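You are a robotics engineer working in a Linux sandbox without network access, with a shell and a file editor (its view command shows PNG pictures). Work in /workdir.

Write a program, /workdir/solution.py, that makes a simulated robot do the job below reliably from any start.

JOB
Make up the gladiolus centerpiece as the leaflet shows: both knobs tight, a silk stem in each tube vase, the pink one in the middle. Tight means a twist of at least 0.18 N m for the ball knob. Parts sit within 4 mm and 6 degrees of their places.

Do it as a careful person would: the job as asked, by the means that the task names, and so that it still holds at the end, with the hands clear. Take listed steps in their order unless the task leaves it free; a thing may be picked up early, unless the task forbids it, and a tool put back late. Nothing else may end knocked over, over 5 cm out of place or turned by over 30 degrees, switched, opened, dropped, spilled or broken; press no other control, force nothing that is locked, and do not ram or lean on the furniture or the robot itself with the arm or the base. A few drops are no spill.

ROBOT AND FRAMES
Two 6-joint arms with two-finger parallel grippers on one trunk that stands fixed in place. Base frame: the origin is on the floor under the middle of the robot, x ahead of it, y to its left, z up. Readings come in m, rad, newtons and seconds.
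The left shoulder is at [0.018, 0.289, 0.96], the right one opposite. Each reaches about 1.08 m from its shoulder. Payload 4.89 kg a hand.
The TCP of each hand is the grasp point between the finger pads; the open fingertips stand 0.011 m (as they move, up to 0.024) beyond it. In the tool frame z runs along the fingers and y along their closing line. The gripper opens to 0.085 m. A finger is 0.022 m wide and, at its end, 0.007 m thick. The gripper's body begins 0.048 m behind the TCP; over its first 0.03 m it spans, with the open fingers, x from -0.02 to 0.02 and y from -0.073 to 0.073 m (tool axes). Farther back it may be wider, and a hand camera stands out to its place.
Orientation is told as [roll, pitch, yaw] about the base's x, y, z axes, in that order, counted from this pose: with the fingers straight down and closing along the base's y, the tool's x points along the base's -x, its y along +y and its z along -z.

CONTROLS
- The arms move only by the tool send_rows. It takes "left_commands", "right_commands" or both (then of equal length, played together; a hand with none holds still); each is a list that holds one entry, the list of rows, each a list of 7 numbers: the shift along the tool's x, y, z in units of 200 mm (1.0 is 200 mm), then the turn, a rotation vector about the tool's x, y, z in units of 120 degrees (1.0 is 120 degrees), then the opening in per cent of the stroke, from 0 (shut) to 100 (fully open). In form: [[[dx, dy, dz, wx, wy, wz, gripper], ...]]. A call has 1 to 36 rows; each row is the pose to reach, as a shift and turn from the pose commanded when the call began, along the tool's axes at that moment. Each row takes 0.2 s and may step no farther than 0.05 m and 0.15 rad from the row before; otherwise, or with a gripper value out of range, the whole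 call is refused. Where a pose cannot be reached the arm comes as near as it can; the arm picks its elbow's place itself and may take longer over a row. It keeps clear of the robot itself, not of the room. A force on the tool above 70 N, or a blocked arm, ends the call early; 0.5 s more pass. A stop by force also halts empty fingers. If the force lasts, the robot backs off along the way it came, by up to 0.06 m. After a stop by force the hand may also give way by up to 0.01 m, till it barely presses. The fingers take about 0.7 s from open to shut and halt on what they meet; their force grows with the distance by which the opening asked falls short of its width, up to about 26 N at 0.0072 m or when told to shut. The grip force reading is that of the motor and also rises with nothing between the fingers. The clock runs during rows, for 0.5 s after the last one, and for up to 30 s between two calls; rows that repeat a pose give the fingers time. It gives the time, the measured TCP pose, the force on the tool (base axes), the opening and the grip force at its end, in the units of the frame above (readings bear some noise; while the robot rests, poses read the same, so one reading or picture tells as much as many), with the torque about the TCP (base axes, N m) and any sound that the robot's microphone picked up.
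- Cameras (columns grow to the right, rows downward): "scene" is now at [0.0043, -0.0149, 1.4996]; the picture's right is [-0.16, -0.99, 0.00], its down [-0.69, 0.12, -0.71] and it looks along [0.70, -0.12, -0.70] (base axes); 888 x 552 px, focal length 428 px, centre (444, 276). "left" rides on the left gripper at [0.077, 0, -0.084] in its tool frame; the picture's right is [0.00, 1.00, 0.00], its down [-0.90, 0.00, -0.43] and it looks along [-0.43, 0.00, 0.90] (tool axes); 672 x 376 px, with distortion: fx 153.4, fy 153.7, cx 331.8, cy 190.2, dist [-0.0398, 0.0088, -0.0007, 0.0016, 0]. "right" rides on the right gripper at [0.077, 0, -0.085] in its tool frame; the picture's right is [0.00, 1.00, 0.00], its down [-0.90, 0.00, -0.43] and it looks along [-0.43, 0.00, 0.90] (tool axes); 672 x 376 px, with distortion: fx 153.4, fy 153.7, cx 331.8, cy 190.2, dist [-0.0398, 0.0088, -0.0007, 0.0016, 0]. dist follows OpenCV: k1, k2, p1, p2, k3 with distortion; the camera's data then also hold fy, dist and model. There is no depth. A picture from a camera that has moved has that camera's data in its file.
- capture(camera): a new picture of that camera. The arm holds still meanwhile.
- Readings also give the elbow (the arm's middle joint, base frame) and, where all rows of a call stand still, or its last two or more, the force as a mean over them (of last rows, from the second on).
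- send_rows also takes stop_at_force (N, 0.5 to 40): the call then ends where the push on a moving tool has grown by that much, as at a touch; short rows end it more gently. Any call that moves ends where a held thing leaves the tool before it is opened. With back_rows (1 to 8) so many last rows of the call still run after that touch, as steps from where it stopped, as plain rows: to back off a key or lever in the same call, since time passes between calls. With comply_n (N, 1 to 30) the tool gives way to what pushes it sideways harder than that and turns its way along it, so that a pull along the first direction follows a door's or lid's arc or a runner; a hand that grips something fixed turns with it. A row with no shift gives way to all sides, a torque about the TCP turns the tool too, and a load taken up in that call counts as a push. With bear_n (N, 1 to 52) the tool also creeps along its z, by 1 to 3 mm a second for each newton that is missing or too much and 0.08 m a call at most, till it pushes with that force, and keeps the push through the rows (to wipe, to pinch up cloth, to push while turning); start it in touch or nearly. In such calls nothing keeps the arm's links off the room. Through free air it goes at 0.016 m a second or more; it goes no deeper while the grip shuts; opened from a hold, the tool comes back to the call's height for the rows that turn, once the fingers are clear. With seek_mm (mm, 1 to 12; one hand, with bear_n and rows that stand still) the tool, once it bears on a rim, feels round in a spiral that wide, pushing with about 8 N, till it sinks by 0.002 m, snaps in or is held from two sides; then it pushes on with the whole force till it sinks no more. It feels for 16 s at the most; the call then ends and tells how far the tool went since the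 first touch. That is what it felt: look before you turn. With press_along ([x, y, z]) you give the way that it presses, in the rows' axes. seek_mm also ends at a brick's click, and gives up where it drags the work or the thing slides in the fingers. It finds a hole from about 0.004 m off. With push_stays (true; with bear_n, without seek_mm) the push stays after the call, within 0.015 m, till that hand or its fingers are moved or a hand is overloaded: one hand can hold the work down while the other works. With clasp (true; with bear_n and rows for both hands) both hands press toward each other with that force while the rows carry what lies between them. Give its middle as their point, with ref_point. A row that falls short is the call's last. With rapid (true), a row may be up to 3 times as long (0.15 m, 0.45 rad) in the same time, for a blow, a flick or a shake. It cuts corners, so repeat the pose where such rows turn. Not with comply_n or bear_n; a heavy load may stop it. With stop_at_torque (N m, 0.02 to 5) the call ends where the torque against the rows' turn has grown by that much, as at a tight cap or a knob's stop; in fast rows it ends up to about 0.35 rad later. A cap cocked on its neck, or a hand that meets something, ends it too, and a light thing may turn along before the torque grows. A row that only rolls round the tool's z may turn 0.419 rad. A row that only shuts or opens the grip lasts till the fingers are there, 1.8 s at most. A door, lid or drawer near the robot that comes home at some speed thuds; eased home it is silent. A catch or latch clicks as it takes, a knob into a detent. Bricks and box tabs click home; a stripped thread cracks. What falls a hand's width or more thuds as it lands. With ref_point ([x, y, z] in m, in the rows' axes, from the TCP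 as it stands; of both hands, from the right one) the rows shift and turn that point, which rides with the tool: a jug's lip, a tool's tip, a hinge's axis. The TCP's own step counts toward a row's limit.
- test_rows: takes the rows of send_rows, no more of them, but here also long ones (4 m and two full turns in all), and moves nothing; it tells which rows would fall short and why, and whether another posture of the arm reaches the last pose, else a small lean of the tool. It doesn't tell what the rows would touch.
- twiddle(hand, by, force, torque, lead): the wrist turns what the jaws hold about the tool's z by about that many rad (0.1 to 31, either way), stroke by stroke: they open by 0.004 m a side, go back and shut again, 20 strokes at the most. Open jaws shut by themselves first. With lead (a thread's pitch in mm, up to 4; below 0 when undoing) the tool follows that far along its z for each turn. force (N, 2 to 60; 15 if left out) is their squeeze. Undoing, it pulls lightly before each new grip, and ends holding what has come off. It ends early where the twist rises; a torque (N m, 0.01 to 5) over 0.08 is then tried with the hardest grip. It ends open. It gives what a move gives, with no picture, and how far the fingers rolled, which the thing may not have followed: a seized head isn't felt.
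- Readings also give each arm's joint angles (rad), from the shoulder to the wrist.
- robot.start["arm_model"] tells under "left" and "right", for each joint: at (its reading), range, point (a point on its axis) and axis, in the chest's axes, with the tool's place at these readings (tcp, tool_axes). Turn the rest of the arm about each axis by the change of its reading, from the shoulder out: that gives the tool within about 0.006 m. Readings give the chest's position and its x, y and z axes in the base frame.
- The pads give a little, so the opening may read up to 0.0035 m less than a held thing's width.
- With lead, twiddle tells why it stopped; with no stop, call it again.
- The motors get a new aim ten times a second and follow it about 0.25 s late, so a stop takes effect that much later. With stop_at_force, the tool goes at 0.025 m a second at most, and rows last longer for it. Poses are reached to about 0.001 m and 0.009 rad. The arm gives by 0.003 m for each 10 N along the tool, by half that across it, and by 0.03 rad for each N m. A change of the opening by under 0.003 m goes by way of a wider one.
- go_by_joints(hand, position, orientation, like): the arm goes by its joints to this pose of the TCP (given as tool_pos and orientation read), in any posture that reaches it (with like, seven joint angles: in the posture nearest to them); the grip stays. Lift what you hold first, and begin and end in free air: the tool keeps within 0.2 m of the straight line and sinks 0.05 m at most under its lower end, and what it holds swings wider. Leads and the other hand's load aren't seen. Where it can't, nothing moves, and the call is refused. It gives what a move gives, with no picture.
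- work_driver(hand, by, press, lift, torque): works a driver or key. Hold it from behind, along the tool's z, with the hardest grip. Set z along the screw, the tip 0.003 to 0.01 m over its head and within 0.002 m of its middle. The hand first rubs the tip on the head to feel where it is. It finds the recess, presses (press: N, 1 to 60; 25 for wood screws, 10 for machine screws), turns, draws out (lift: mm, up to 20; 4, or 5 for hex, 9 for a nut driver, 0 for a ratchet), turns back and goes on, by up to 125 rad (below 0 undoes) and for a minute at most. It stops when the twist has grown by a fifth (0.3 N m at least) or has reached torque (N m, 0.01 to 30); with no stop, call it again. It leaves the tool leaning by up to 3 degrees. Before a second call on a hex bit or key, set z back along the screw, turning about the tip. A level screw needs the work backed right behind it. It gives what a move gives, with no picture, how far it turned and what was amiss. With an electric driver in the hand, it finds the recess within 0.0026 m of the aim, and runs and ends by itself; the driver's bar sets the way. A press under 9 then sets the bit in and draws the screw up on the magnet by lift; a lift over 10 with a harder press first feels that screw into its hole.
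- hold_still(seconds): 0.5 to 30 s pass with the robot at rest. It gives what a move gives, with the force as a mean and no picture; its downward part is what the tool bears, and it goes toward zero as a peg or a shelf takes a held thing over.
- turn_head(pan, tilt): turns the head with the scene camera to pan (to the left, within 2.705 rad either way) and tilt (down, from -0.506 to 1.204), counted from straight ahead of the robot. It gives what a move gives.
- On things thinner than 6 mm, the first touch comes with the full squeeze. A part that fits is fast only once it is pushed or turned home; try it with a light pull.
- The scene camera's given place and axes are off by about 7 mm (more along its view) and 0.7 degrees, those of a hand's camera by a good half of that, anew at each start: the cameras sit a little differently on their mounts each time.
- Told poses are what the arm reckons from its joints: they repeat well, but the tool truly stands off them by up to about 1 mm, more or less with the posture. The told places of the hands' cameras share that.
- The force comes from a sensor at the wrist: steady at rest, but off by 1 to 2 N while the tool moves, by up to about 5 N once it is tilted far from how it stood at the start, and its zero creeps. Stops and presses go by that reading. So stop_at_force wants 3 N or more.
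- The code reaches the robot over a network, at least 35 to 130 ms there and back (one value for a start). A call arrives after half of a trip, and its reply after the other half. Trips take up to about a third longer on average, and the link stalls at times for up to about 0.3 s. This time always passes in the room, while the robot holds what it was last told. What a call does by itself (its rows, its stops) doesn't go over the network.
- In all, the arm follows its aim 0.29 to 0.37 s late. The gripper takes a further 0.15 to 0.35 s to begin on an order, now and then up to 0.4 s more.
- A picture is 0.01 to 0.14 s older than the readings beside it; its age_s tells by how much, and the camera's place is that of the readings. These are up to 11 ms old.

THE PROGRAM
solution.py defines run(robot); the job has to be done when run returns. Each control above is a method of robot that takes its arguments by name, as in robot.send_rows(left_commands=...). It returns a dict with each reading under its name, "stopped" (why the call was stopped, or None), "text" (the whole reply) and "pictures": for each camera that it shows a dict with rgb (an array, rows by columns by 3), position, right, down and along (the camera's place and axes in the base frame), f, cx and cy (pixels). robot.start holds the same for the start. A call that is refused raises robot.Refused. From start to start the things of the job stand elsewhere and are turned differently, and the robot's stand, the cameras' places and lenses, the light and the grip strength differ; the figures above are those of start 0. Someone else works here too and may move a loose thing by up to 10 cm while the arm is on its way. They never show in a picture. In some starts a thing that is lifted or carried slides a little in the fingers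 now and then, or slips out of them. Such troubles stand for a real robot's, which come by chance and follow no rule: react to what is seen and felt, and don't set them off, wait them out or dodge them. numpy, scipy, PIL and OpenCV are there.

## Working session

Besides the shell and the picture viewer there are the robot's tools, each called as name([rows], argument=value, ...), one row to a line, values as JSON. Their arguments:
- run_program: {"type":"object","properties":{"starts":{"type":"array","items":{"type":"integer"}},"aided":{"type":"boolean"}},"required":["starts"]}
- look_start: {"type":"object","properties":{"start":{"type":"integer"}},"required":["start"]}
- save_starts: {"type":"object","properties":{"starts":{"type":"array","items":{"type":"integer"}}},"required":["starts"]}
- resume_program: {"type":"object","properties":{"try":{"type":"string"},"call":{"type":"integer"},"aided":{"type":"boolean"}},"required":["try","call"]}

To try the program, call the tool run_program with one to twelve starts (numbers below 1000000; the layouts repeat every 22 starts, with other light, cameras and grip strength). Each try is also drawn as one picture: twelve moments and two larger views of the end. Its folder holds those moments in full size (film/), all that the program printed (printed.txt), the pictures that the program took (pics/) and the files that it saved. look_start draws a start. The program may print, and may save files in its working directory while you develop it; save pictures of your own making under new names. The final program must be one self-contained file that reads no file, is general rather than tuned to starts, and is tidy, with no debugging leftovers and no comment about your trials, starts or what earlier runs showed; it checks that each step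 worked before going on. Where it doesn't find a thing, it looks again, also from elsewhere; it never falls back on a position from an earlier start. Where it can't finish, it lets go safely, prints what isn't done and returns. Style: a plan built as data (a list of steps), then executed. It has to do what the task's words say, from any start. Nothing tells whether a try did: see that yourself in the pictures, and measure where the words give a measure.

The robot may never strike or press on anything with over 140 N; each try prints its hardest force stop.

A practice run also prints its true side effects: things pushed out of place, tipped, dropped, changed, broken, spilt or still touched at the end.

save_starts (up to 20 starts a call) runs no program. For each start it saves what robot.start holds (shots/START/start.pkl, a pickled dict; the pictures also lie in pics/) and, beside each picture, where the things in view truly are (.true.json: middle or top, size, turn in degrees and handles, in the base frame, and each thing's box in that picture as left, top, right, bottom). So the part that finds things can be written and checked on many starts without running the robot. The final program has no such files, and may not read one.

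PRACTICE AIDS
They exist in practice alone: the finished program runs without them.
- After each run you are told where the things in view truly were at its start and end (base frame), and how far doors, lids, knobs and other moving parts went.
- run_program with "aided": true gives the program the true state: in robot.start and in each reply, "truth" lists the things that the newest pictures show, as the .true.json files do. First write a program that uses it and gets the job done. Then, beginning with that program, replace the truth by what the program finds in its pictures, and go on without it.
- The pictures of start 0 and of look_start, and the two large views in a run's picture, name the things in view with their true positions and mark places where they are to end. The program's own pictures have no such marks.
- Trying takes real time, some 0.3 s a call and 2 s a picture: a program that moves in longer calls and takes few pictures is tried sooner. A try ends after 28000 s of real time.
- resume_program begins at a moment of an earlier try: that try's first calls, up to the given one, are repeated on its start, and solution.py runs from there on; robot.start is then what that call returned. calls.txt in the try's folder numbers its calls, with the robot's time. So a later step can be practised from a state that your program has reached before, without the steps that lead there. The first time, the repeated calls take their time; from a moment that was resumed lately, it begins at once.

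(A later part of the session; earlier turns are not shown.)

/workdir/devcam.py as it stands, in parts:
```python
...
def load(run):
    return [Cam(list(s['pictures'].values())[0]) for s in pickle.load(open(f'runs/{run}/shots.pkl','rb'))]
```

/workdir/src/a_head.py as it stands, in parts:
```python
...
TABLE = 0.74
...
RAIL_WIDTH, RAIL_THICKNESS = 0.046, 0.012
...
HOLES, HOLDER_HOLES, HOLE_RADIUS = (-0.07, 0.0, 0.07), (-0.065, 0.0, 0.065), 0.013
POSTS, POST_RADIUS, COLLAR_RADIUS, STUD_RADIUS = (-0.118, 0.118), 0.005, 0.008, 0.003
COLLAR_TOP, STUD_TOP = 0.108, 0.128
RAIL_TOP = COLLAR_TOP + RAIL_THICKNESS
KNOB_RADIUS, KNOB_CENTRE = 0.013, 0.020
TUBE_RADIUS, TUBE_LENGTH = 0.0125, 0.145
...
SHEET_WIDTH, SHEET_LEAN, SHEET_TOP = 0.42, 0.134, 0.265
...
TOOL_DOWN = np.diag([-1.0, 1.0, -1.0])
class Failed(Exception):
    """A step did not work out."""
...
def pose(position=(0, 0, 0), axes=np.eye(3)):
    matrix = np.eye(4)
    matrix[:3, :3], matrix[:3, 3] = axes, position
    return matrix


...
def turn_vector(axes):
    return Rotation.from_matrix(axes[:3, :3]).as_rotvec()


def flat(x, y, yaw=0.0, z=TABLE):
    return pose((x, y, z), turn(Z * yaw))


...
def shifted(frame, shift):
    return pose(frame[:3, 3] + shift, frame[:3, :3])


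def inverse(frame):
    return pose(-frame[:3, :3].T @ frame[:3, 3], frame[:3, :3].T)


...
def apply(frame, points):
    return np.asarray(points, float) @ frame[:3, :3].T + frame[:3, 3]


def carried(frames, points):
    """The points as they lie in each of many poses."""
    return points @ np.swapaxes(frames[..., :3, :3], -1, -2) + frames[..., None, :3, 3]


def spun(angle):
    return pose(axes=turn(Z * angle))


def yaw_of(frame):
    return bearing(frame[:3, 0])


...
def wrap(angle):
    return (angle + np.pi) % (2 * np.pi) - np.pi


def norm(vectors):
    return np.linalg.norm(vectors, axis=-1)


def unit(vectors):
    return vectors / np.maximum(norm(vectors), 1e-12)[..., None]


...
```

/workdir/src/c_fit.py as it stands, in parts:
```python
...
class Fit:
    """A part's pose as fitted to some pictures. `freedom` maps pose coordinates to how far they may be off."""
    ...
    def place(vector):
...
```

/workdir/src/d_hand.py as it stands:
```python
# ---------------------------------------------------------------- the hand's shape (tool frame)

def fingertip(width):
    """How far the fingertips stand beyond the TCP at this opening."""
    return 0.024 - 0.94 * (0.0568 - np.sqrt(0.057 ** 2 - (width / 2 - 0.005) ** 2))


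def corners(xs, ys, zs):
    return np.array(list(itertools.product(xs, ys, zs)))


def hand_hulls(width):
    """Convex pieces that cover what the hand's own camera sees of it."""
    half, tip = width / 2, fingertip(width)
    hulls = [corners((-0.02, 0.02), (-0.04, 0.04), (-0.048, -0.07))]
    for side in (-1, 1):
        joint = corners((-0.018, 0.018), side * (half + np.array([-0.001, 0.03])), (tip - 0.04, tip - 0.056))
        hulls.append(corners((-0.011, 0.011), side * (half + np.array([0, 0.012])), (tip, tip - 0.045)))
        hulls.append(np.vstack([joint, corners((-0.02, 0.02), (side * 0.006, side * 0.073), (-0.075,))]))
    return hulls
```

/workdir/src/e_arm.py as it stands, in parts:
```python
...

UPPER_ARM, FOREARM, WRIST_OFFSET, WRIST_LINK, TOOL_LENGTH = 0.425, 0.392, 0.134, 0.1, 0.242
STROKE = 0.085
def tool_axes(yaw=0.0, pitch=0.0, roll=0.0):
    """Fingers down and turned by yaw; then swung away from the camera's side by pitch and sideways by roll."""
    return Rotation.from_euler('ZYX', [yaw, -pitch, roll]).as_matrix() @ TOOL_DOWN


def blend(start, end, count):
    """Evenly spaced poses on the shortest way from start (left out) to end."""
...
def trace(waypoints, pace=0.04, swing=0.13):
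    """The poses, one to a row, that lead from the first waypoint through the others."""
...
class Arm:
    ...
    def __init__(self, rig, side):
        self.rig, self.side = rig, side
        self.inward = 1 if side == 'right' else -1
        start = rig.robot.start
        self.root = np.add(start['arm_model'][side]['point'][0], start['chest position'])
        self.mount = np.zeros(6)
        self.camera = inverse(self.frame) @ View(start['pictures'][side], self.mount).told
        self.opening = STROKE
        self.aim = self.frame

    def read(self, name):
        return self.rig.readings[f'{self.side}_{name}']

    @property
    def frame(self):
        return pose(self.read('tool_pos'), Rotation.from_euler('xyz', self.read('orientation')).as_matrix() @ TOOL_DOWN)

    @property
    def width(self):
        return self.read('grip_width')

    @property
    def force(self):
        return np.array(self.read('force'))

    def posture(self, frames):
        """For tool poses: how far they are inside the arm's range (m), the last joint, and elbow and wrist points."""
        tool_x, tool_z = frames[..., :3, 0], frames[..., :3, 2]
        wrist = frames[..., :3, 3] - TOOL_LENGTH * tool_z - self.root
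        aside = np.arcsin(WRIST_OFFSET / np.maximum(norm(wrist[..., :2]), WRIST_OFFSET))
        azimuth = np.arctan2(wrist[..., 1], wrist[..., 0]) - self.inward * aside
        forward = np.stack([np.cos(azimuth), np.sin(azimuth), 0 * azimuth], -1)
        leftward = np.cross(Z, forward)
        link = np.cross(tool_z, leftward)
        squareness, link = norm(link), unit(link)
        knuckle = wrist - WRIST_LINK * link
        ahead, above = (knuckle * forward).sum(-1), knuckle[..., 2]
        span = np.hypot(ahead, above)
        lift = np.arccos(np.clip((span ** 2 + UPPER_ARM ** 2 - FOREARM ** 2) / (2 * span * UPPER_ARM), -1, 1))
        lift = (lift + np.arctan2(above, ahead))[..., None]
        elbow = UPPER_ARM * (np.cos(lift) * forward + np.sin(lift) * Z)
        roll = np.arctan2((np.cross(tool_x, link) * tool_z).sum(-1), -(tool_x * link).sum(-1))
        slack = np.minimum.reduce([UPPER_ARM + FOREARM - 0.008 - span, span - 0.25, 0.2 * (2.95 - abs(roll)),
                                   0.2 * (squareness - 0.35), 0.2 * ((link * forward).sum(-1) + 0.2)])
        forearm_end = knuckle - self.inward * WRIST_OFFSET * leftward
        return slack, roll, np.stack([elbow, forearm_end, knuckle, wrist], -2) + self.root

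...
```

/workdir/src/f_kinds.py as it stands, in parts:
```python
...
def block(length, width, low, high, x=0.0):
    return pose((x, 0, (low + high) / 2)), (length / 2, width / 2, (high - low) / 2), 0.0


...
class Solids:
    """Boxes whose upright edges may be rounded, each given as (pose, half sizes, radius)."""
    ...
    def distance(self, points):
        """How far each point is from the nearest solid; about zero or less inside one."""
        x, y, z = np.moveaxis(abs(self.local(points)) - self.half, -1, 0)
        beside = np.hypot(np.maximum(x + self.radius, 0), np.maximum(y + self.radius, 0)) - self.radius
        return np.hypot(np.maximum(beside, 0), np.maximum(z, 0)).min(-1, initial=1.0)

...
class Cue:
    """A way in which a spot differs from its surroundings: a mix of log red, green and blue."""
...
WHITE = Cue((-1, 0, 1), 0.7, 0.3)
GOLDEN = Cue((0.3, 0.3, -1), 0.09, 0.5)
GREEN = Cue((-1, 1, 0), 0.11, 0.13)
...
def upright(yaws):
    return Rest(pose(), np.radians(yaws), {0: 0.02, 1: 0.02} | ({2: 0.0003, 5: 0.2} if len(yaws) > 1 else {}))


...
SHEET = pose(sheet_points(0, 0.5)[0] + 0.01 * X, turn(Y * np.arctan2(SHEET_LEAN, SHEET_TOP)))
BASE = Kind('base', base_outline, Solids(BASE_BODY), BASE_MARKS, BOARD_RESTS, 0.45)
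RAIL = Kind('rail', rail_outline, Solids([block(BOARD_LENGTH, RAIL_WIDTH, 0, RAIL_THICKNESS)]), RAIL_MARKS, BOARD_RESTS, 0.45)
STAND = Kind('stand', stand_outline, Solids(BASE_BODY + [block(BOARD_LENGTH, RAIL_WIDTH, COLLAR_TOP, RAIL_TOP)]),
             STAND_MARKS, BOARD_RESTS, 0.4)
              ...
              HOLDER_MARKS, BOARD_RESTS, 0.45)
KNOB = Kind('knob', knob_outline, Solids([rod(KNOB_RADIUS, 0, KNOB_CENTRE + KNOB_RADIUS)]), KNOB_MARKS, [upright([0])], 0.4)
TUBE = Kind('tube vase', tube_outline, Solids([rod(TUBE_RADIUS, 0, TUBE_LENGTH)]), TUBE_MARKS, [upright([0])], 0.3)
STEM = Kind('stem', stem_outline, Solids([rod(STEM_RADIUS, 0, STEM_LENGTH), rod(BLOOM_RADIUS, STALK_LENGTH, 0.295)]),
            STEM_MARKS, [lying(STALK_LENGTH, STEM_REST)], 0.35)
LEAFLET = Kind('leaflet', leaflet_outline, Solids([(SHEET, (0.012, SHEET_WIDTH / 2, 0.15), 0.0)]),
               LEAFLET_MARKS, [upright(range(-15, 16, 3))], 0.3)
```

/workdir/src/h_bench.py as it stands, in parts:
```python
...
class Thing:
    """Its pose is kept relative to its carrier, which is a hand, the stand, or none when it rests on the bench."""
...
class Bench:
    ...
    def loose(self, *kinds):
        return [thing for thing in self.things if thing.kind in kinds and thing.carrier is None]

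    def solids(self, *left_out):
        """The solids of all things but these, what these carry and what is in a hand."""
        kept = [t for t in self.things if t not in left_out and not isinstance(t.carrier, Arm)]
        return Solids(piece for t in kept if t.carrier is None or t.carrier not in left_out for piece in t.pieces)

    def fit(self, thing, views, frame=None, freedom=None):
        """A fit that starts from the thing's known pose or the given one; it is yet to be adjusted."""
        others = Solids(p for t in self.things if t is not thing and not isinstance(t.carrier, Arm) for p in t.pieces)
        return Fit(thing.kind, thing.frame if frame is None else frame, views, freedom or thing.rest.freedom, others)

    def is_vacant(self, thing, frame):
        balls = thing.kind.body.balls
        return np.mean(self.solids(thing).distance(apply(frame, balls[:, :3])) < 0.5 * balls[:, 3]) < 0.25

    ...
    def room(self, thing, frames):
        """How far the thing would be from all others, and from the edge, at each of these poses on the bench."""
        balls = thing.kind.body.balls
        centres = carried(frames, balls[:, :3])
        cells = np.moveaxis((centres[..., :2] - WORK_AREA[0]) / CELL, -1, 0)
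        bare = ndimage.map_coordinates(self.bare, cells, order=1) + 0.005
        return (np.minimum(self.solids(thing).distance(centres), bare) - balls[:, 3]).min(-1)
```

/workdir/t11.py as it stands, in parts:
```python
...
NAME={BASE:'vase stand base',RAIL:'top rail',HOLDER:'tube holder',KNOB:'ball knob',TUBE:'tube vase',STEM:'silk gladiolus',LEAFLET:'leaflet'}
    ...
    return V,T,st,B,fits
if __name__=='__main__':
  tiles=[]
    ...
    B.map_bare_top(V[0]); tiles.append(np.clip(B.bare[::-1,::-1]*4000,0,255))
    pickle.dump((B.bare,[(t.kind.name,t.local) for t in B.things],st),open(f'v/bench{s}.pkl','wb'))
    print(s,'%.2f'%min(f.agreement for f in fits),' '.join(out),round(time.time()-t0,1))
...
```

```bash
cd /workdir && python3 - <<'E'
p='/workdir/src/f_kinds.py'; s=open(p).read()
s=s.replace("GOLDEN = Cue((0.3, 0.3, -1), 0.09, 0.5)","GOLDEN = Cue((0.5, 0.5, -1), 0.09, 0.35)")
s=s.replace("Solids([(SHEET, (0.012, SHEET_WIDTH / 2, 0.15), 0.0)]),","Solids([(SHEET, (0.012, SHEET_WIDTH / 2, 0.15), 0.0), block(0.17, SHEET_WIDTH, 0, 0.03, 0.1)]),")
s=s.replace("[upright([0])], 0.4)","[upright([0])], 0.3)").replace("[upright(range(-15, 16, 3))], 0.3)","[upright(range(-15, 16, 3))], 0.27)")
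open(p,'w').write(s)
E
cat >> src/d_hand.py <<'E'
def hand_balls(width):
    """Rows of centre and radius of balls that cover the hand."""
    half, tip = width / 2, fingertip(width)
    finger = [(x, half + 0.006, tip - back, 0.006) for x in (-0.005, 0.005) for back in (0.006, 0.018, 0.032)]
    linkage = [(0, half + 0.015, tip - 0.052, 0.016), (0, 0.05, -0.072, 0.022), (0, 0.019, -0.068, 0.023)]
    side = np.array(finger + linkage)
    middle = [(0, 0, z, 0.045) for z in (-0.115, -0.16, -0.21)]
    fittings = [(0.083, 0, -0.1, 0.026), (0.05, 0, -0.11, 0.02), (-0.038, 0, -0.104, 0.028)]
    return np.vstack([side, side * (1, -1, 1, 1), middle, fittings])


E
cat > src/i_plan.py <<'E'
# ---------------------------------------------------------------- ways to hold the parts

@dataclass
class Handling:
    """How a kind of part is held. Grips are tool poses in its frame, the plainest first; each may be spun."""
    grips: np.ndarray
    spins: np.ndarray
    opening: float
    width: float
    play: dict

    def grasps(self, frame):
        return frame @ self.spins @ self.grips[:, None]


def grip_at(height, pitch, depth):
    """The tool pose whose fingertips reach this far past the point at this height on the part's axis."""
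    axes = tool_axes(0, pitch)
    return pose(height * Z + (depth - fingertip(0.025)) * axes[:, 2], axes)


def board_grip(bottom, pitch, roll):
    """The tool pose that brings the lowest corner of the fingertips nearly down to a board's underside."""
    axes = tool_axes(0, pitch, roll)
    tips = (0.008 * np.sin(pitch), 0, bottom + 0.002 + 0.011 * abs(np.sin(pitch)) + 0.035 * abs(np.sin(roll)))
    return pose(tips - fingertip(RAIL_WIDTH) * axes[:, 2], axes)


def board_handling(bottom):
    pitches, rolls = (0, 0.15, -0.15, 0.3, -0.3, 0.45, 0.6, 0.75, 0.9), (0, 0.06, -0.06, 0.12, -0.12)
    grips = [board_grip(bottom, pitch, roll) for roll in rolls for pitch in pitches]
    return Handling(np.array(grips), ALL_ROUND[::12], 0.065, RAIL_WIDTH, {0: 0.01, 1: 0.002, 2: 0.005, 3: 0.02, 4: 0.05, 5: 0.02})


ALL_ROUND = np.array([spun(angle) for angle in np.radians(range(0, 360, 15))])
ROD_PLAY = {0: 0.003, 1: 0.001, 2: 0.004, 3: 0.01, 4: 0.04}
HANDLING = {
    RAIL: board_handling(0),
    STAND: board_handling(COLLAR_TOP - 0.004),
    KNOB: Handling(np.array([grip_at(KNOB_CENTRE, pitch, 0.012) for pitch in (0, 0.3, 0.6, 0.9)]),
                   ALL_ROUND, 0.048, 0.025, {0: 0.003, 1: 0.001, 2: 0.002}),
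    TUBE: Handling(np.array([grip_at(TUBE_LENGTH - 0.012, pitch, 0.018) for pitch in (0, 0.2, 0.4, 0.6, 0.8, 1.0)]),
                   ALL_ROUND, 0.05, 0.0243, ROD_PLAY),
    STEM: Handling(np.array([grip_at(0.135, np.pi / 2 - lean, 0.015) for lean in (0.3, 0.15, 0)]),
                   ALL_ROUND, 0.03, 0.0074, ROD_PLAY),
}


# ---------------------------------------------------------------- choosing grasps and paths

def dread(margin, scale):
    """A cost that rises as a margin runs out."""
    return np.where(margin > 0, np.exp(-np.maximum(margin, 0) / scale), np.inf)


def backed(frame, distance):
    """The tool pose drawn back along the fingers."""
    return frame @ pose(-distance * Z)


def margins(arm, frames, balls, solids):
    """For tool poses: the arm's slack, the gap to the solids, and the height of the lowest point over the bench."""
    slack, _, links = arm.posture(frames)
    centres = np.concatenate([carried(frames, balls[:, :3]), links], -2)
    radii = np.r_[balls[:, 3], np.full(links.shape[-2], LINK_RADIUS)]
    gap = np.zeros(slack.shape)
    gap[slack > 0] = (solids.distance(centres[slack > 0]) - radii).min(-1)
    return slack, gap, (centres[..., 2] - radii).min(-1) - TABLE


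def awkwardness(arm, grasps, rise, opening, solids):
    """The cost of working at each grasp, with the way in along the fingers and the way straight up."""
    frames = np.array([backed(grasps, distance) for distance in (0, 0.03, 0.06)]
                      + [pose(share * rise * Z) @ grasps for share in (0.5, 1)])
    slack, gap, height = (values.min(0) for values in margins(arm, frames, hand_balls(opening), solids))
    roll = arm.posture(grasps)[1]
    return 2 * dread(slack, 0.012) + 4 * dread(gap, 0.008) + dread(height + 0.001, 0.0001) + 0.06 * roll ** 2


@dataclass
class Place:
    """Where a part is to go: its pose there, how far above that it starts, and how many of its grips will do."""
    frame: np.ndarray
    rise: float = 0.05
    grips: int = None


@dataclass
class Carry:
    """A way to take a part to a place: the arm, and the grip with the spin in which it is picked up."""
    cost: float
    arm: Arm
    grip: np.ndarray
    spin: np.ndarray
    place: Place


class Planner:
    def __init__(self, arms, bench):
        self.arms, self.bench = arms, bench

    def direct(self, thing, frame, place):
        """The best way for one arm to take the thing from this pose to the place."""
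        handling, solids = HANDLING[thing.kind], self.bench.solids(thing)
        picks, puts = (handling.grasps(f)[:place.grips] for f in (frame, place.frame))
        lean = 1.5 * (1 + picks[..., 2, 2]) + 12 * abs(picks[..., 2, 1]) + 0.01 * np.arange(len(picks))[:, None]
        ways = []
        for arm in self.arms:
            costs = lean + awkwardness(arm, picks, 0.04, handling.opening, solids)
            costs += awkwardness(arm, puts, place.rise, handling.opening, solids).min(1, keepdims=True)
            grip, spin = np.unravel_index(costs.argmin(), costs.shape)
            ways.append(Carry(costs.min(), arm, handling.grips[grip], handling.spins[spin], place))
        return min(ways, key=lambda way: way.cost)

    def free_spots(self, thing, count=16):
        """Roomy places on the bench between the arms, none of them close to another."""
        rest = thing.kind.rests[0]
        xs, ys = np.arange(0.6, 0.95, 0.015), np.arange(-0.5, 0.3, 0.015)
        frames = np.array([flat(x, y, yaw) @ rest.frame for x in xs for y in ys for yaw in rest.yaws[::5]])
        frames = frames[self.bench.room(thing, frames) > 0.012]
        farthest = np.max([norm((frames[:, :3, 3] - arm.root)[:, :2]) for arm in self.arms], 0)
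        costs = 4 * dread(self.bench.room(thing, frames), 0.02) + np.exp((farthest - 0.92) / 0.1)
        spots = []
        for frame in frames[np.argsort(costs)]:
            if len(spots) < count and all(displacement(frame, spot.frame) > 0.04 for spot in spots):
                spots.append(Place(frame))
        return spots

    def carry(self, thing, place):
        """The way to the place, or else to a spot from where the thing can be taken there."""
        best = self.direct(thing, thing.frame, place)
        if best.cost > 6:
            for spot in self.free_spots(thing):
                first = self.direct(thing, thing.frame, spot)
                first.cost += 2 + 4 * dread(self.bench.room(thing, spot.frame), 0.01)
                if first.cost < best.cost:
                    first.cost += self.direct(thing, spot.frame, place).cost
                    best = min(best, first, key=lambda way: way.cost)
        if not np.isfinite(best.cost):
            raise Failed(f'no hand can get at the {thing.kind.name}')
        return best

    def aim_at(self, arm, place):
        """The cost of bringing the arm's load to the place, and the pose there that suits the arm best."""
        handling = HANDLING[arm.load.kind]
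        frames = place.frame @ handling.spins
        costs = awkwardness(arm, frames @ inverse(arm.load.local), place.rise, handling.opening, self.bench.solids())
        return costs.min(), handling.spins[costs.argmin()]

    def upright_cost(self, arm, stands, solids):
        """The cost of turning knobs on both posts of the stand at each of these poses."""
        tops = carried(stands, corners(POSTS, (0,), (RAIL_TOP + KNOB_CENTRE + 0.01,)))
        frames = np.tile(pose(axes=TOOL_DOWN), tops.shape[:-1] + (1, 1))
        frames[..., :3, 3] = tops + 0.04 * Z
        return (2 * dread(arm.posture(frames)[0], 0.012) + 4 * dread(solids.distance(tops - 0.015 * Z) - 0.037, 0.008)).max(-1)

    def slide(self, stand):
        """The way to slide the stand to where an upright hand reaches both posts, or None if it is there."""
        solids, handling = self.bench.solids(stand), HANDLING[STAND]
        if min(self.upright_cost(arm, stand.frame, solids) for arm in self.arms) < 1.2:
            return None
        moves = corners(np.arange(-0.2, 0.03, 0.01), np.arange(-0.1, 0.11, 0.02), np.linspace(-0.8, 0.8, 11))
        goals = np.array([shifted(stand.frame, (x, y, 0)) @ spun(yaw) for x, y, yaw in moves])
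        costs = np.min([self.upright_cost(arm, goals, solids) for arm in self.arms], 0)
        costs += 8 * norm(moves * (1, 1, 0.13)) + 3 * dread(self.bench.room(stand, goals) - 0.002, 0.012)
        least_room = min(0.008, 0.7 * self.bench.room(stand, stand.frame))
        for goal in goals[np.argsort(costs)][:np.isfinite(costs).sum()]:
            if self.bench.room(stand, blend(stand.frame, goal, 10)).min() < least_room:
                continue
            grasps = np.array([handling.grasps(frame) for frame in (stand.frame, goal)])
            lean = 1.5 * (1 + grasps[0, ..., 2, 2]) + 12 * abs(grasps[0, ..., 2, 1])
            rated = np.array([lean + awkwardness(arm, grasps, 0.04, handling.opening, solids).sum(0) for arm in self.arms])
            arm, grip, spin = np.unravel_index(rated.argmin(), rated.shape)
            if np.isfinite(rated.min()):
                return Carry(rated.min(), self.arms[arm], handling.grips[grip], handling.spins[spin], Place(goal))
        raise Failed('there is no room to bring the stand within reach')

    def route(self, arm, goal):
        """Waypoints to the goal: out and up from where the hand is, across, and in."""
        solids, balls = self.bench.solids(), arm.balls

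        def cost(*waypoints):
            frames = trace(waypoints, 0.02, 0.1)
            slack, gap, height = margins(arm, frames, balls, solids)
            perils = 0.5 * dread(gap, 0.012) + 0.3 * dread(height, 0.015) + 0.05 * dread(slack, 0.005)
            return (0.02 + 0.03 * (height < TUBE_LENGTH + 0.03) + perils).sum()

        def ways_out(frame):
            inward = unit((arm.root - frame[:3, 3]) * (1, 1, 0))
            shifts = [up * Z + back * inward for up in (0, 0.05, 0.1, 0.15, 0.22) for back in (0, 0.07, 0.14, 0.24)]
            ends = [shifted(frame, shift) for shift in shifts] + [backed(frame, 0.1), backed(frame, 0.2)]
            return [(cost(frame, end), end) for end in ends]

        def across(first, last):
            if abs(arm.posture(first)[1] - arm.posture(last)[1]) < 2.5:
                return [[]]
            halfway = blend(first, last, 2)[0]
            return [[], [halfway @ spun(np.pi)], [pose(halfway[:3, 3], spun(np.pi)[:3, :3] @ halfway[:3, :3])]]

        options = [(a + b + norm((last - first)[:3, 3]), a + b, first, last)
                   for (a, first), (b, last) in itertools.product(ways_out(arm.aim), ways_out(goal))]
        best, waypoints = np.inf, None
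        for at_least, ends, first, last in sorted(options, key=lambda option: option[0]):
            if at_least >= best:
                break
            for between in across(first, last):
                if (total := ends + cost(first, *between, last)) < best:
                    best, waypoints = total, [first, *between, last, goal]
        if waypoints is None:
            raise Failed(f'the {arm.side} hand has no clear way')
        return waypoints


E
python3 - <<'E'
p='/workdir/src/a_head.py'; s=open(p).read()
s=s.replace('''def yaw_of(frame):''','''def displacement(first, second):
    """How far two poses are apart, a turn counting as at a lever of 0.13 m."""
    return norm((first - second)[:3, 3]) + 0.13 * norm(turn_vector(inverse(first) @ second))


def yaw_of(frame):''')
open(p,'w').write(s)
p='/workdir/src/e_arm.py'; s=open(p).read()
s=s.replace("UPPER_ARM, FOREARM, WRIST_OFFSET, WRIST_LINK, TOOL_LENGTH = 0.425, 0.392, 0.134, 0.1, 0.242","UPPER_ARM, FOREARM, WRIST_OFFSET, WRIST_LINK, TOOL_LENGTH, LINK_RADIUS = 0.425, 0.392, 0.134, 0.1, 0.242, 0.06")
s=s.replace("""        self.aim = self.frame

    def read(""","""        self.aim = self.frame
        self.load = None

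    def read(""")
s=s.replace('''    def posture(self, frames):''','''    @property
    def balls(self):
        """Balls that cover the hand and its load, in the tool frame."""
        if self.load is None:
            return hand_balls(self.opening)
        balls = self.load.kind.body.balls
        return np.vstack([hand_balls(self.width), np.column_stack([apply(self.load.local, balls[:, :3]), balls[:, 3]])])

    def posture(self, frames):''')
s=s.replace("np.stack([elbow, forearm_end, knuckle, wrist], -2)","np.stack([(elbow + 2 * forearm_end) / 3, forearm_end, knuckle, wrist], -2)")
open(p,'w').write(s)
E
cat > t13.py <<'E'
exec(open('t11.py').read().split("if __name__")[0])
KINDS={k.name:k for k in NAME}
class FakeArm(Arm):
    def __init__(s,side):
        s.side=side; s.inward=1 if side=='right' else -1; s.root=np.array([.06,-.42*s.inward,.96]); s.opening=.05; s.load=None
        s.aim=pose((.45,-.63*s.inward,1.15),tool_axes())
    frame=property(lambda s:s.aim); width=property(lambda s:.025)
def desc(c):
    g=c.grip; return '%s c%.1f p%.2f%s'%(c.arm.side[0],c.cost,np.arctan2(g[0,2],-g[2,2]),' r%.2f'%g[2,1] if abs(g[2,1])>.01 else '')
def dry(s,verbose=False):
    bare,th,st=pickle.load(open(f'v/bench{s}.pkl','rb')); B=Bench(); B.bare=bare
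    B.things=[Thing(KINDS[n],f,KINDS[n].rests[0]) for n,f in th]
    arms=FakeArm('right'),FakeArm('left'); P=Planner(arms,B); out=[]
    def go(arm,goal):
        w=P.route(arm,goal); fr=trace([arm.aim]+w,.02,.1); sl,gap,h=margins(arm,fr,arm.balls,B.solids())
        if gap.min()<.01: out.append('(gap %.3f)'%gap.min())
        arm.aim=goal
    def bring(t,place):
        for k in range(3):
            c=P.carry(t,place); a=c.arm; out.append(desc(c)+('' if c.place is place else ' via(%.2f,%.2f)'%tuple(c.place.frame[:2,3])))
            G=t.frame@c.spin@c.grip; a.opening=HANDLING[t.kind].opening
            go(a,backed(G,.1)); a.aim=G; t.put(t.frame@c.spin,a); a.load=t; a.aim=shifted(G,.04*Z)
            _,spin=P.aim_at(a,c.place); end=c.place.frame@spin@inverse(t.local)
            go(a,shifted(end,c.place.rise*Z)); t.put(c.place.frame); a.load=None; a.aim=backed(end,.06)
            if c.place is place: return
    base=B.loose(BASE)[0]; rail=B.loose(RAIL)[0]
    try:
        bring(rail,Place(base.frame@pose(COLLAR_TOP*Z),.05)); B.things.remove(rail); base.kind=STAND
        c=P.slide(base)
        if c: out.append('slide '+desc(c)+str(np.round([*(c.place.frame-base.frame)[:2,3],wrap(yaw_of(c.place.frame)-yaw_of(base.frame))],2))); base.put(c.place.frame)
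        far=1 if base.frame[:3,0]@(base.frame[:3,3]-arms[0].root)>0 else -1
        out.append('\n    K')
        for t,x in zip(B.loose(KNOB),POSTS): bring(t,Place(base.frame@pose((x,0,RAIL_TOP)),.04,1)); t.put(t.frame,base)
        out.append('\n    T')
        for t,x in zip(B.loose(TUBE),HOLES[::-far]): bring(t,Place(base.frame@pose((x,0,.012)),.135)); t.put(t.frame,base)
        out.append('\n    S')
        for t,x in zip(B.loose(STEM),HOLES[::-far]): bring(t,Place(base.frame@pose((x,0,.03)),.145)); t.put(t.frame,base)
    except Failed as e: out.append('FAILED '+str(e))
    return out
if __name__=='__main__':
    for s in map(int,sys.argv[1:]):
        t0=time.time(); o=dry(s); print(s,' | '.join(o),round(time.time()-t0))
E
python3 t11.py $(seq 0 21) > /dev/null 2>&1; time python3 t13.py 0 1 2 3 4
```

```text
0 r c0.5 p0.00 | slide r c0.0 p0.00[-0.03  0.    0.  ] | 
    K | r c0.9 p0.00 | r c4.3 p0.00 | (gap 0.000) | 
    T | r c1.0 p0.20 | r c0.9 p0.00 | r c1.3 p0.40 | 
    S | r c3.8 p1.27 | r c3.7 p1.27 | r c2.6 p1.42 1
1 r c0.2 p0.00 | 
    K | r c1.0 p0.00 | r c4.3 p0.60 via(0.69,0.04) | r c1.0 p0.00 | 
    T | r c1.5 p0.60 | l c1.8 p0.80 | r c1.1 p0.20 | 
    S | r c3.2 p1.57 | r c3.2 p1.57 | (gap 0.009) | r c2.6 p1.27 2
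2 r c0.5 p0.15 | slide r c0.0 p0.00[-0.05  0.   -0.16] | 
    K | l c3.8 p0.00 via(0.68,0.18) | r c1.3 p0.00 | l c1.0 p0.00 | 
    T | r c1.0 p0.00 | r c0.9 p0.00 | r c1.4 p0.60 | 
    S | r c3.2 p1.57 | r c2.8 p1.42 | (gap 0.009) | r c2.6 p1.42 2
3 r c0.1 p0.00 | slide r c0.0 p0.00[-0.07 -0.02 -0.32] | 
    K | r c1.0 p0.00 | r c1.3 p0.00 | 
    T | r c1.5 p0.60 | r c1.5 p0.60 | r c1.2 p0.40 | 
    S | r c3.3 p1.42 | r c2.6 p1.42 | (gap 0.009) | r c2.6 p1.27 2
4 l c1.5 p-0.15 | (gap 0.000) | slide r c0.0 p0.00[-0.02  0.02  0.64] | 
    K | l c1.8 p0.00 | l c2.0 p0.00 | 
    T | l c1.3 p0.20 | l c1.3 p0.20 | r c1.1 p0.20 | 
    S | r c3.2 p1.57 | r c3.2 p1.57 | (gap 0.009) | r c2.6 p1.27 2
real	0m9.684s
user	0m9.467s
sys	0m0.416s
```

```bash
cd /workdir && python3 - <<'E'
p='/workdir/src/i_plan.py'; s=open(p).read()
s=s.replace('''    """Where a part is to go: its pose there, how far above that it starts, and how many of its grips will do."""
    frame: np.ndarray
    rise: float = 0.05
    grips: int = None
''','''    """Where a part is to go: its pose there, how far above that it starts, how many of its grips will do, and what takes it."""
    frame: np.ndarray
    rise: float = 0.05
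    grips: int = None
    into: Thing = None
''')
s=s.replace('''        handling, solids = HANDLING[thing.kind], self.bench.solids(thing)
        picks, puts = (handling.grasps(f)[:place.grips] for f in (frame, place.frame))
        lean = 1.5 * (1 + picks[..., 2, 2]) + 12 * abs(picks[..., 2, 1]) + 0.01 * np.arange(len(picks))[:, None]
        ways = []
        for arm in self.arms:
            costs = lean + awkwardness(arm, picks, 0.04, handling.opening, solids)
            costs += awkwardness(arm, puts, place.rise, handling.opening, solids).min(1, keepdims=True)
''','''        handling, here, there = HANDLING[thing.kind], self.bench.solids(thing), self.bench.solids(thing, place.into)
        picks, puts = (handling.grasps(f)[:place.grips] for f in (frame, place.frame))
        ways = []
        for arm in self.arms:
            costs = obliqueness(picks) + awkwardness(arm, picks, LIFT, handling.opening, here)
            costs += awkwardness(arm, puts, place.rise, handling.opening, there).min(1, keepdims=True)
''')
s=s.replace('''            lean = 1.5 * (1 + grasps[0, ..., 2, 2]) + 12 * abs(grasps[0, ..., 2, 1])
            rated = np.array([lean + awkwardness(arm, grasps, 0.04, handling.opening, solids).sum(0) for arm in self.arms])
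''','''            rated = obliqueness(grasps[0]) + [awkwardness(arm, grasps, LIFT, handling.opening, solids).sum(0) for arm in self.arms]
''')
s=s.replace('''def awkwardness(''','''def obliqueness(grasps):
    """The cost of slanting fingers, and of a slanting closing line."""
    return 1.5 * (1 + grasps[..., 2, 2]) + 12 * abs(grasps[..., 2, 1])


def awkwardness(''')
s=s.replace("""    roll = arm.posture(grasps)[1]
    return 2 * dread(slack, 0.012) + 4 * dread(gap, 0.008) + dread(height + 0.001, 0.0001) + 0.06 * roll ** 2
""","""    _, roll, links = arm.posture(grasps)
    wrist_height = links[..., 2].min(-1) - LINK_RADIUS - TABLE
    return (2 * dread(slack, 0.012) + 4 * dread(gap, 0.008) + dread(height + 0.001, 0.0001)
            + 2 * dread(wrist_height, 0.04) + 0.06 * roll ** 2)
""")
s=s.replace("handling.opening, self.bench.solids())","handling.opening, self.bench.solids(place.into))")
s=s.replace("""        costs += 8 * norm(moves * (1, 1, 0.13)) + 3""","""        costs += 0.4 * norm(moves / (0.05, 0.05, 0.5)) ** 1.5 + 3""")
s=s.replace("ALL_ROUND = np","LIFT = 0.04\nALL_ROUND = np")
s=s.replace('''def margins(''','''def within_reach(arm, frame):
    """The pose, drawn toward the shoulder as far as it has to be."""
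    inward = unit((arm.root - frame[:3, 3]) * (1, 1, 0))
    frames = np.array([shifted(frame, distance * inward) for distance in np.arange(0, 0.3, 0.005)])
    return frames[np.argmax(arm.posture(frames)[0] > 0.004)]


def margins(''')
open(p,'w').write(s)
p='/workdir/src/h_bench.py'; s=open(p).read()
old=s[s.index("    def solids(self, *left_out):"):s.index("    def fit(self")]
s=s.replace(old,'''    def solids(self, *left_out):
        """The solids of all things but these and what is in a hand."""
        return Solids(p for t in self.things if t not in left_out and not isinstance(t.carrier, Arm) for p in t.pieces)

    def solids_around(self, thing):
        """The solids that stay where they are when this thing moves."""
        return self.solids(thing, *(other for other in self.things if other.carrier is thing))

''')
s=s.replace('''        others = Solids(p for t in self.things if t is not thing and not isinstance(t.carrier, Arm) for p in t.pieces)
        return Fit(thing.kind, thing.frame if frame is None else frame, views, freedom or thing.rest.freedom, others)
''','''        frame = thing.frame if frame is None else frame
        return Fit(thing.kind, frame, views, freedom or thing.rest.freedom, self.solids(thing))
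''')
s=s.replace("np.mean(self.solids(thing).distance","np.mean(self.solids_around(thing).distance").replace("np.minimum(self.solids(thing).distance","np.minimum(self.solids_around(thing).distance")
open(p,'w').write(s)
p='/workdir/src/i_plan.py'; s=open(p).read()
s=s.replace("solids, handling = self.bench.solids(stand), HANDLING[STAND]","solids, handling = self.bench.solids_around(stand), HANDLING[STAND]")
open(p,'w').write(s)
p='/workdir/t13.py'; s=open(p).read()
s=s.replace("go(a,backed(G,.1))","go(a,within_reach(a,backed(G,.1)))").replace("""        for t,x in zip(B.loose(STEM),HOLES[::-far]): bring(t,Place(base.frame@pose((x,0,.03)),.145))""","""        for t,x,u in zip(B.loose(STEM),HOLES[::-far],[u for u in B.things if u.kind is TUBE]): bring(t,Place(base.frame@pose((x,0,.037)),.14,None,u))""").replace("out.append('\\n    ","out.append('")
open(p,'w').write(s)
E
time python3 t13.py $(seq 0 21)
```

```text
0 r c0.5 p0.00 | slide r c0.0 p0.00[-0.03  0.   -0.16] | K | r c0.9 p0.00 | r c4.2 p0.00 | T | r c1.0 p0.20 | r c0.9 p0.00 | r c1.2 p0.40 | S | r c2.2 p1.27 | r c2.2 p1.27 | r c0.6 p1.27 1
1 r c0.2 p0.00 | K | r c1.0 p0.00 | r c4.4 p0.60 via(0.71,-0.00) | r c1.1 p0.00 | T | r c1.5 p0.60 | l c1.8 p0.60 | r c1.1 p0.20 | S | r c2.1 p1.27 | r c2.1 p1.27 | r c0.7 p1.27 2
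2 r c0.5 p0.15 | slide r c0.0 p0.00[-0.05  0.   -0.16] | K | l c3.8 p0.00 via(0.68,0.18) | r c1.3 p0.00 | l c1.0 p0.00 | T | r c1.0 p0.00 | r c0.9 p0.00 | r c1.3 p0.60 | S | r c2.3 p1.42 | r c1.7 p1.27 | r c0.7 p1.27 2
3 r c0.1 p0.00 | slide r c0.0 p0.00[-0.06 -0.02 -0.32] | K | r c1.0 p0.00 | r c1.4 p0.00 | T | r c1.5 p0.60 | r c1.5 p0.60 | r c1.2 p0.40 | S | r c2.1 p1.27 | r c1.1 p1.27 | r c0.6 p1.27 2
4 l c1.5 p-0.15 | slide r c0.0 p0.00[-0.02  0.02  0.64] | K | l c1.8 p0.00 | l c2.0 p0.00 | T | l c1.3 p0.20 | l c1.3 p0.20 | r c1.1 p0.20 | S | r c2.2 p1.27 | r c2.2 p1.27 | r c0.7 p1.27 3
5 l c0.2 p0.30 | slide r c0.0 p0.00[-0.02  0.   -0.32] | K | r c1.5 p0.00 | l c0.9 p0.00 | T | r c1.3 p0.60 | l c1.2 p0.40 | r c1.4 p0.40 | S | r c2.1 p1.27 | r c2.2 p1.27 | r c0.7 p1.27 2
6 r c0.3 p0.30 | K | l c3.1 p0.00 via(0.71,-0.02) | r c1.1 p0.00 | l c3.1 p0.00 via(0.71,-0.02) | r c0.9 p0.00 | T | r c1.1 p0.00 | r c0.9 p0.00 | r c0.9 p0.00 | S | r c2.1 p1.27 | r c1.1 p1.27 | r c0.6 p1.27 2
7 r c0.1 p0.15 | slide r c0.0 p0.00[-0.04 -0.02 -0.16] | K | r c0.9 p0.00 | r c1.3 p0.00 | T | r c1.2 p0.40 | l c1.5 p0.60 | l c1.3 p0.40 | S | r c2.1 p1.27 | r c2.1 p1.27 | r c0.6 p1.27 1
8 r c0.0 p0.00 | slide r c0.0 p0.00[-0.02  0.   -0.16] | K | l c4.3 p0.30 via(0.81,-0.08) | r c0.9 p0.00 | r c1.3 p0.00 | T | r c1.3 p0.40 | r c0.9 p0.00 | r c1.4 p0.60 | S | r c2.1 p1.27 | r c1.1 p1.27 | r c0.6 p1.27 2
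9 r c0.1 p0.00 | slide r c0.0 p0.00[-0.03  0.02  0.  ] | K | r c2.7 p0.00 | T | r c2.4 p1.00 | l c1.8 p0.80 | r c1.0 p0.20 | S | r c2.2 p1.27 | r c2.2 p1.27 | r c0.6 p1.27 2
10 l c0.9 p0.15 | slide r c0.0 p0.00[-0.02  0.   -0.32] | K | r c1.1 p0.00 | l c1.1 p0.00 | T | l c1.4 p0.60 | r c1.1 p0.20 | l c1.0 p0.20 | S | r c3.2 p1.57 | r c3.4 p1.57 | (gap 0.009) | r c2.1 p1.42 2
11 r c0.2 p0.30 | slide r c0.1 p0.15[-0.08  0.02 -0.32] | K | r c2.0 p0.00 | l c3.1 p0.00 | T | l c1.6 p0.60 | l c1.2 p0.40 | l c2.1 p1.00 | S | r c2.2 p1.42 | r c1.1 p1.27 | r c0.9 p1.27 2
12 r c0.5 p0.45 | K | r c4.3 p0.30 via(0.66,-0.05) | r c1.0 p0.00 | r c1.0 p0.00 | T | r c1.3 p0.40 | r c1.1 p0.20 | r c1.2 p0.20 | S | r c2.0 p1.42 | r c1.1 p1.27 | r c1.1 p1.27 2
13 r c1.0 p0.15 | slide r c0.0 p0.00[-0.02 -0.02 -0.16] | K | r c1.4 p0.00 | l c0.9 p0.00 | T | l c1.6 p0.80 | r c1.2 p0.20 | r c0.9 p0.00 | S | r c2.2 p1.27 | r c2.2 p1.27 | r c0.6 p1.27 1
14 r c0.2 p0.30 | slide r c0.0 p0.15[-0.08  0.   -0.32] | K | r c1.3 p0.00 | l c1.0 p0.00 | T | r c1.0 p0.20 | l c1.4 p0.60 | r c0.9 p0.00 | S | r c2.1 p1.27 | r c1.1 p1.27 | r c0.6 p1.27 2
15 r c0.1 p0.15 | K | r c1.3 p0.00 | l c3.7 p0.00 via(0.68,0.12) | r c1.5 p0.00 | T | r c1.6 p0.60 | r c1.2 p0.40 | r c0.9 p0.00 | S | r c2.1 p1.27 | r c2.1 p1.27 | r c0.6 p1.27 2
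16 r c1.0 p0.30 | slide r c0.6 p0.30[-0.07  0.    0.8 ] | K | r c1.4 p0.00 | r c1.3 p0.00 | T | l c1.6 p0.60 | r c1.6 p0.60 | r c1.6 p0.60 | S | r c2.0 p1.42 | r c1.9 p1.27 | (gap 0.010) | r c2.1 p1.27 | (gap 0.010) 3
17 FAILED no hand can get at the rail 1
18 r c0.1 p0.00 | slide r c0.1 p0.00[-0.02 -0.02  0.8 ] | K | r c1.7 p0.00 | l c3.7 p0.30 via(0.75,-0.00) | r c1.1 p0.00 | T | l c3.4 p1.00 | r c1.6 p0.60 | l c4.1 p1.00 | S | r c2.1 p1.42 | r c1.3 p1.27 | r c2.3 p1.42 2
19 r c0.5 p0.00 | K | l c1.2 p0.00 | r c1.1 p0.00 | T | l c1.3 p0.40 | r c1.2 p0.20 | r c1.3 p0.20 | S | r c2.0 p1.42 | r c2.9 p1.42 | (gap 0.010) | r c2.2 p1.42 1
20 l c7.2 p0.75 r0.09 | K | l c1.3 p0.00 | r c2.4 p0.00 | T | r c1.4 p0.40 | r c1.1 p0.00 | l c1.1 p0.20 | S | r c2.0 p1.42 | r c2.5 p1.27 | r c1.6 p1.27 3
21 l c1.3 p0.60 | slide r c0.0 p0.00[-0.05  0.   -0.16] | K | r c1.1 p0.00 | l c1.0 p0.00 | T | r c1.1 p0.20 | r c1.2 p0.40 | l c1.3 p0.60 | S | r c2.2 p1.27 | r c1.1 p1.27 | r c0.7 p1.27 2
real	0m41.678s
user	0m38.883s
sys	0m2.608s
```

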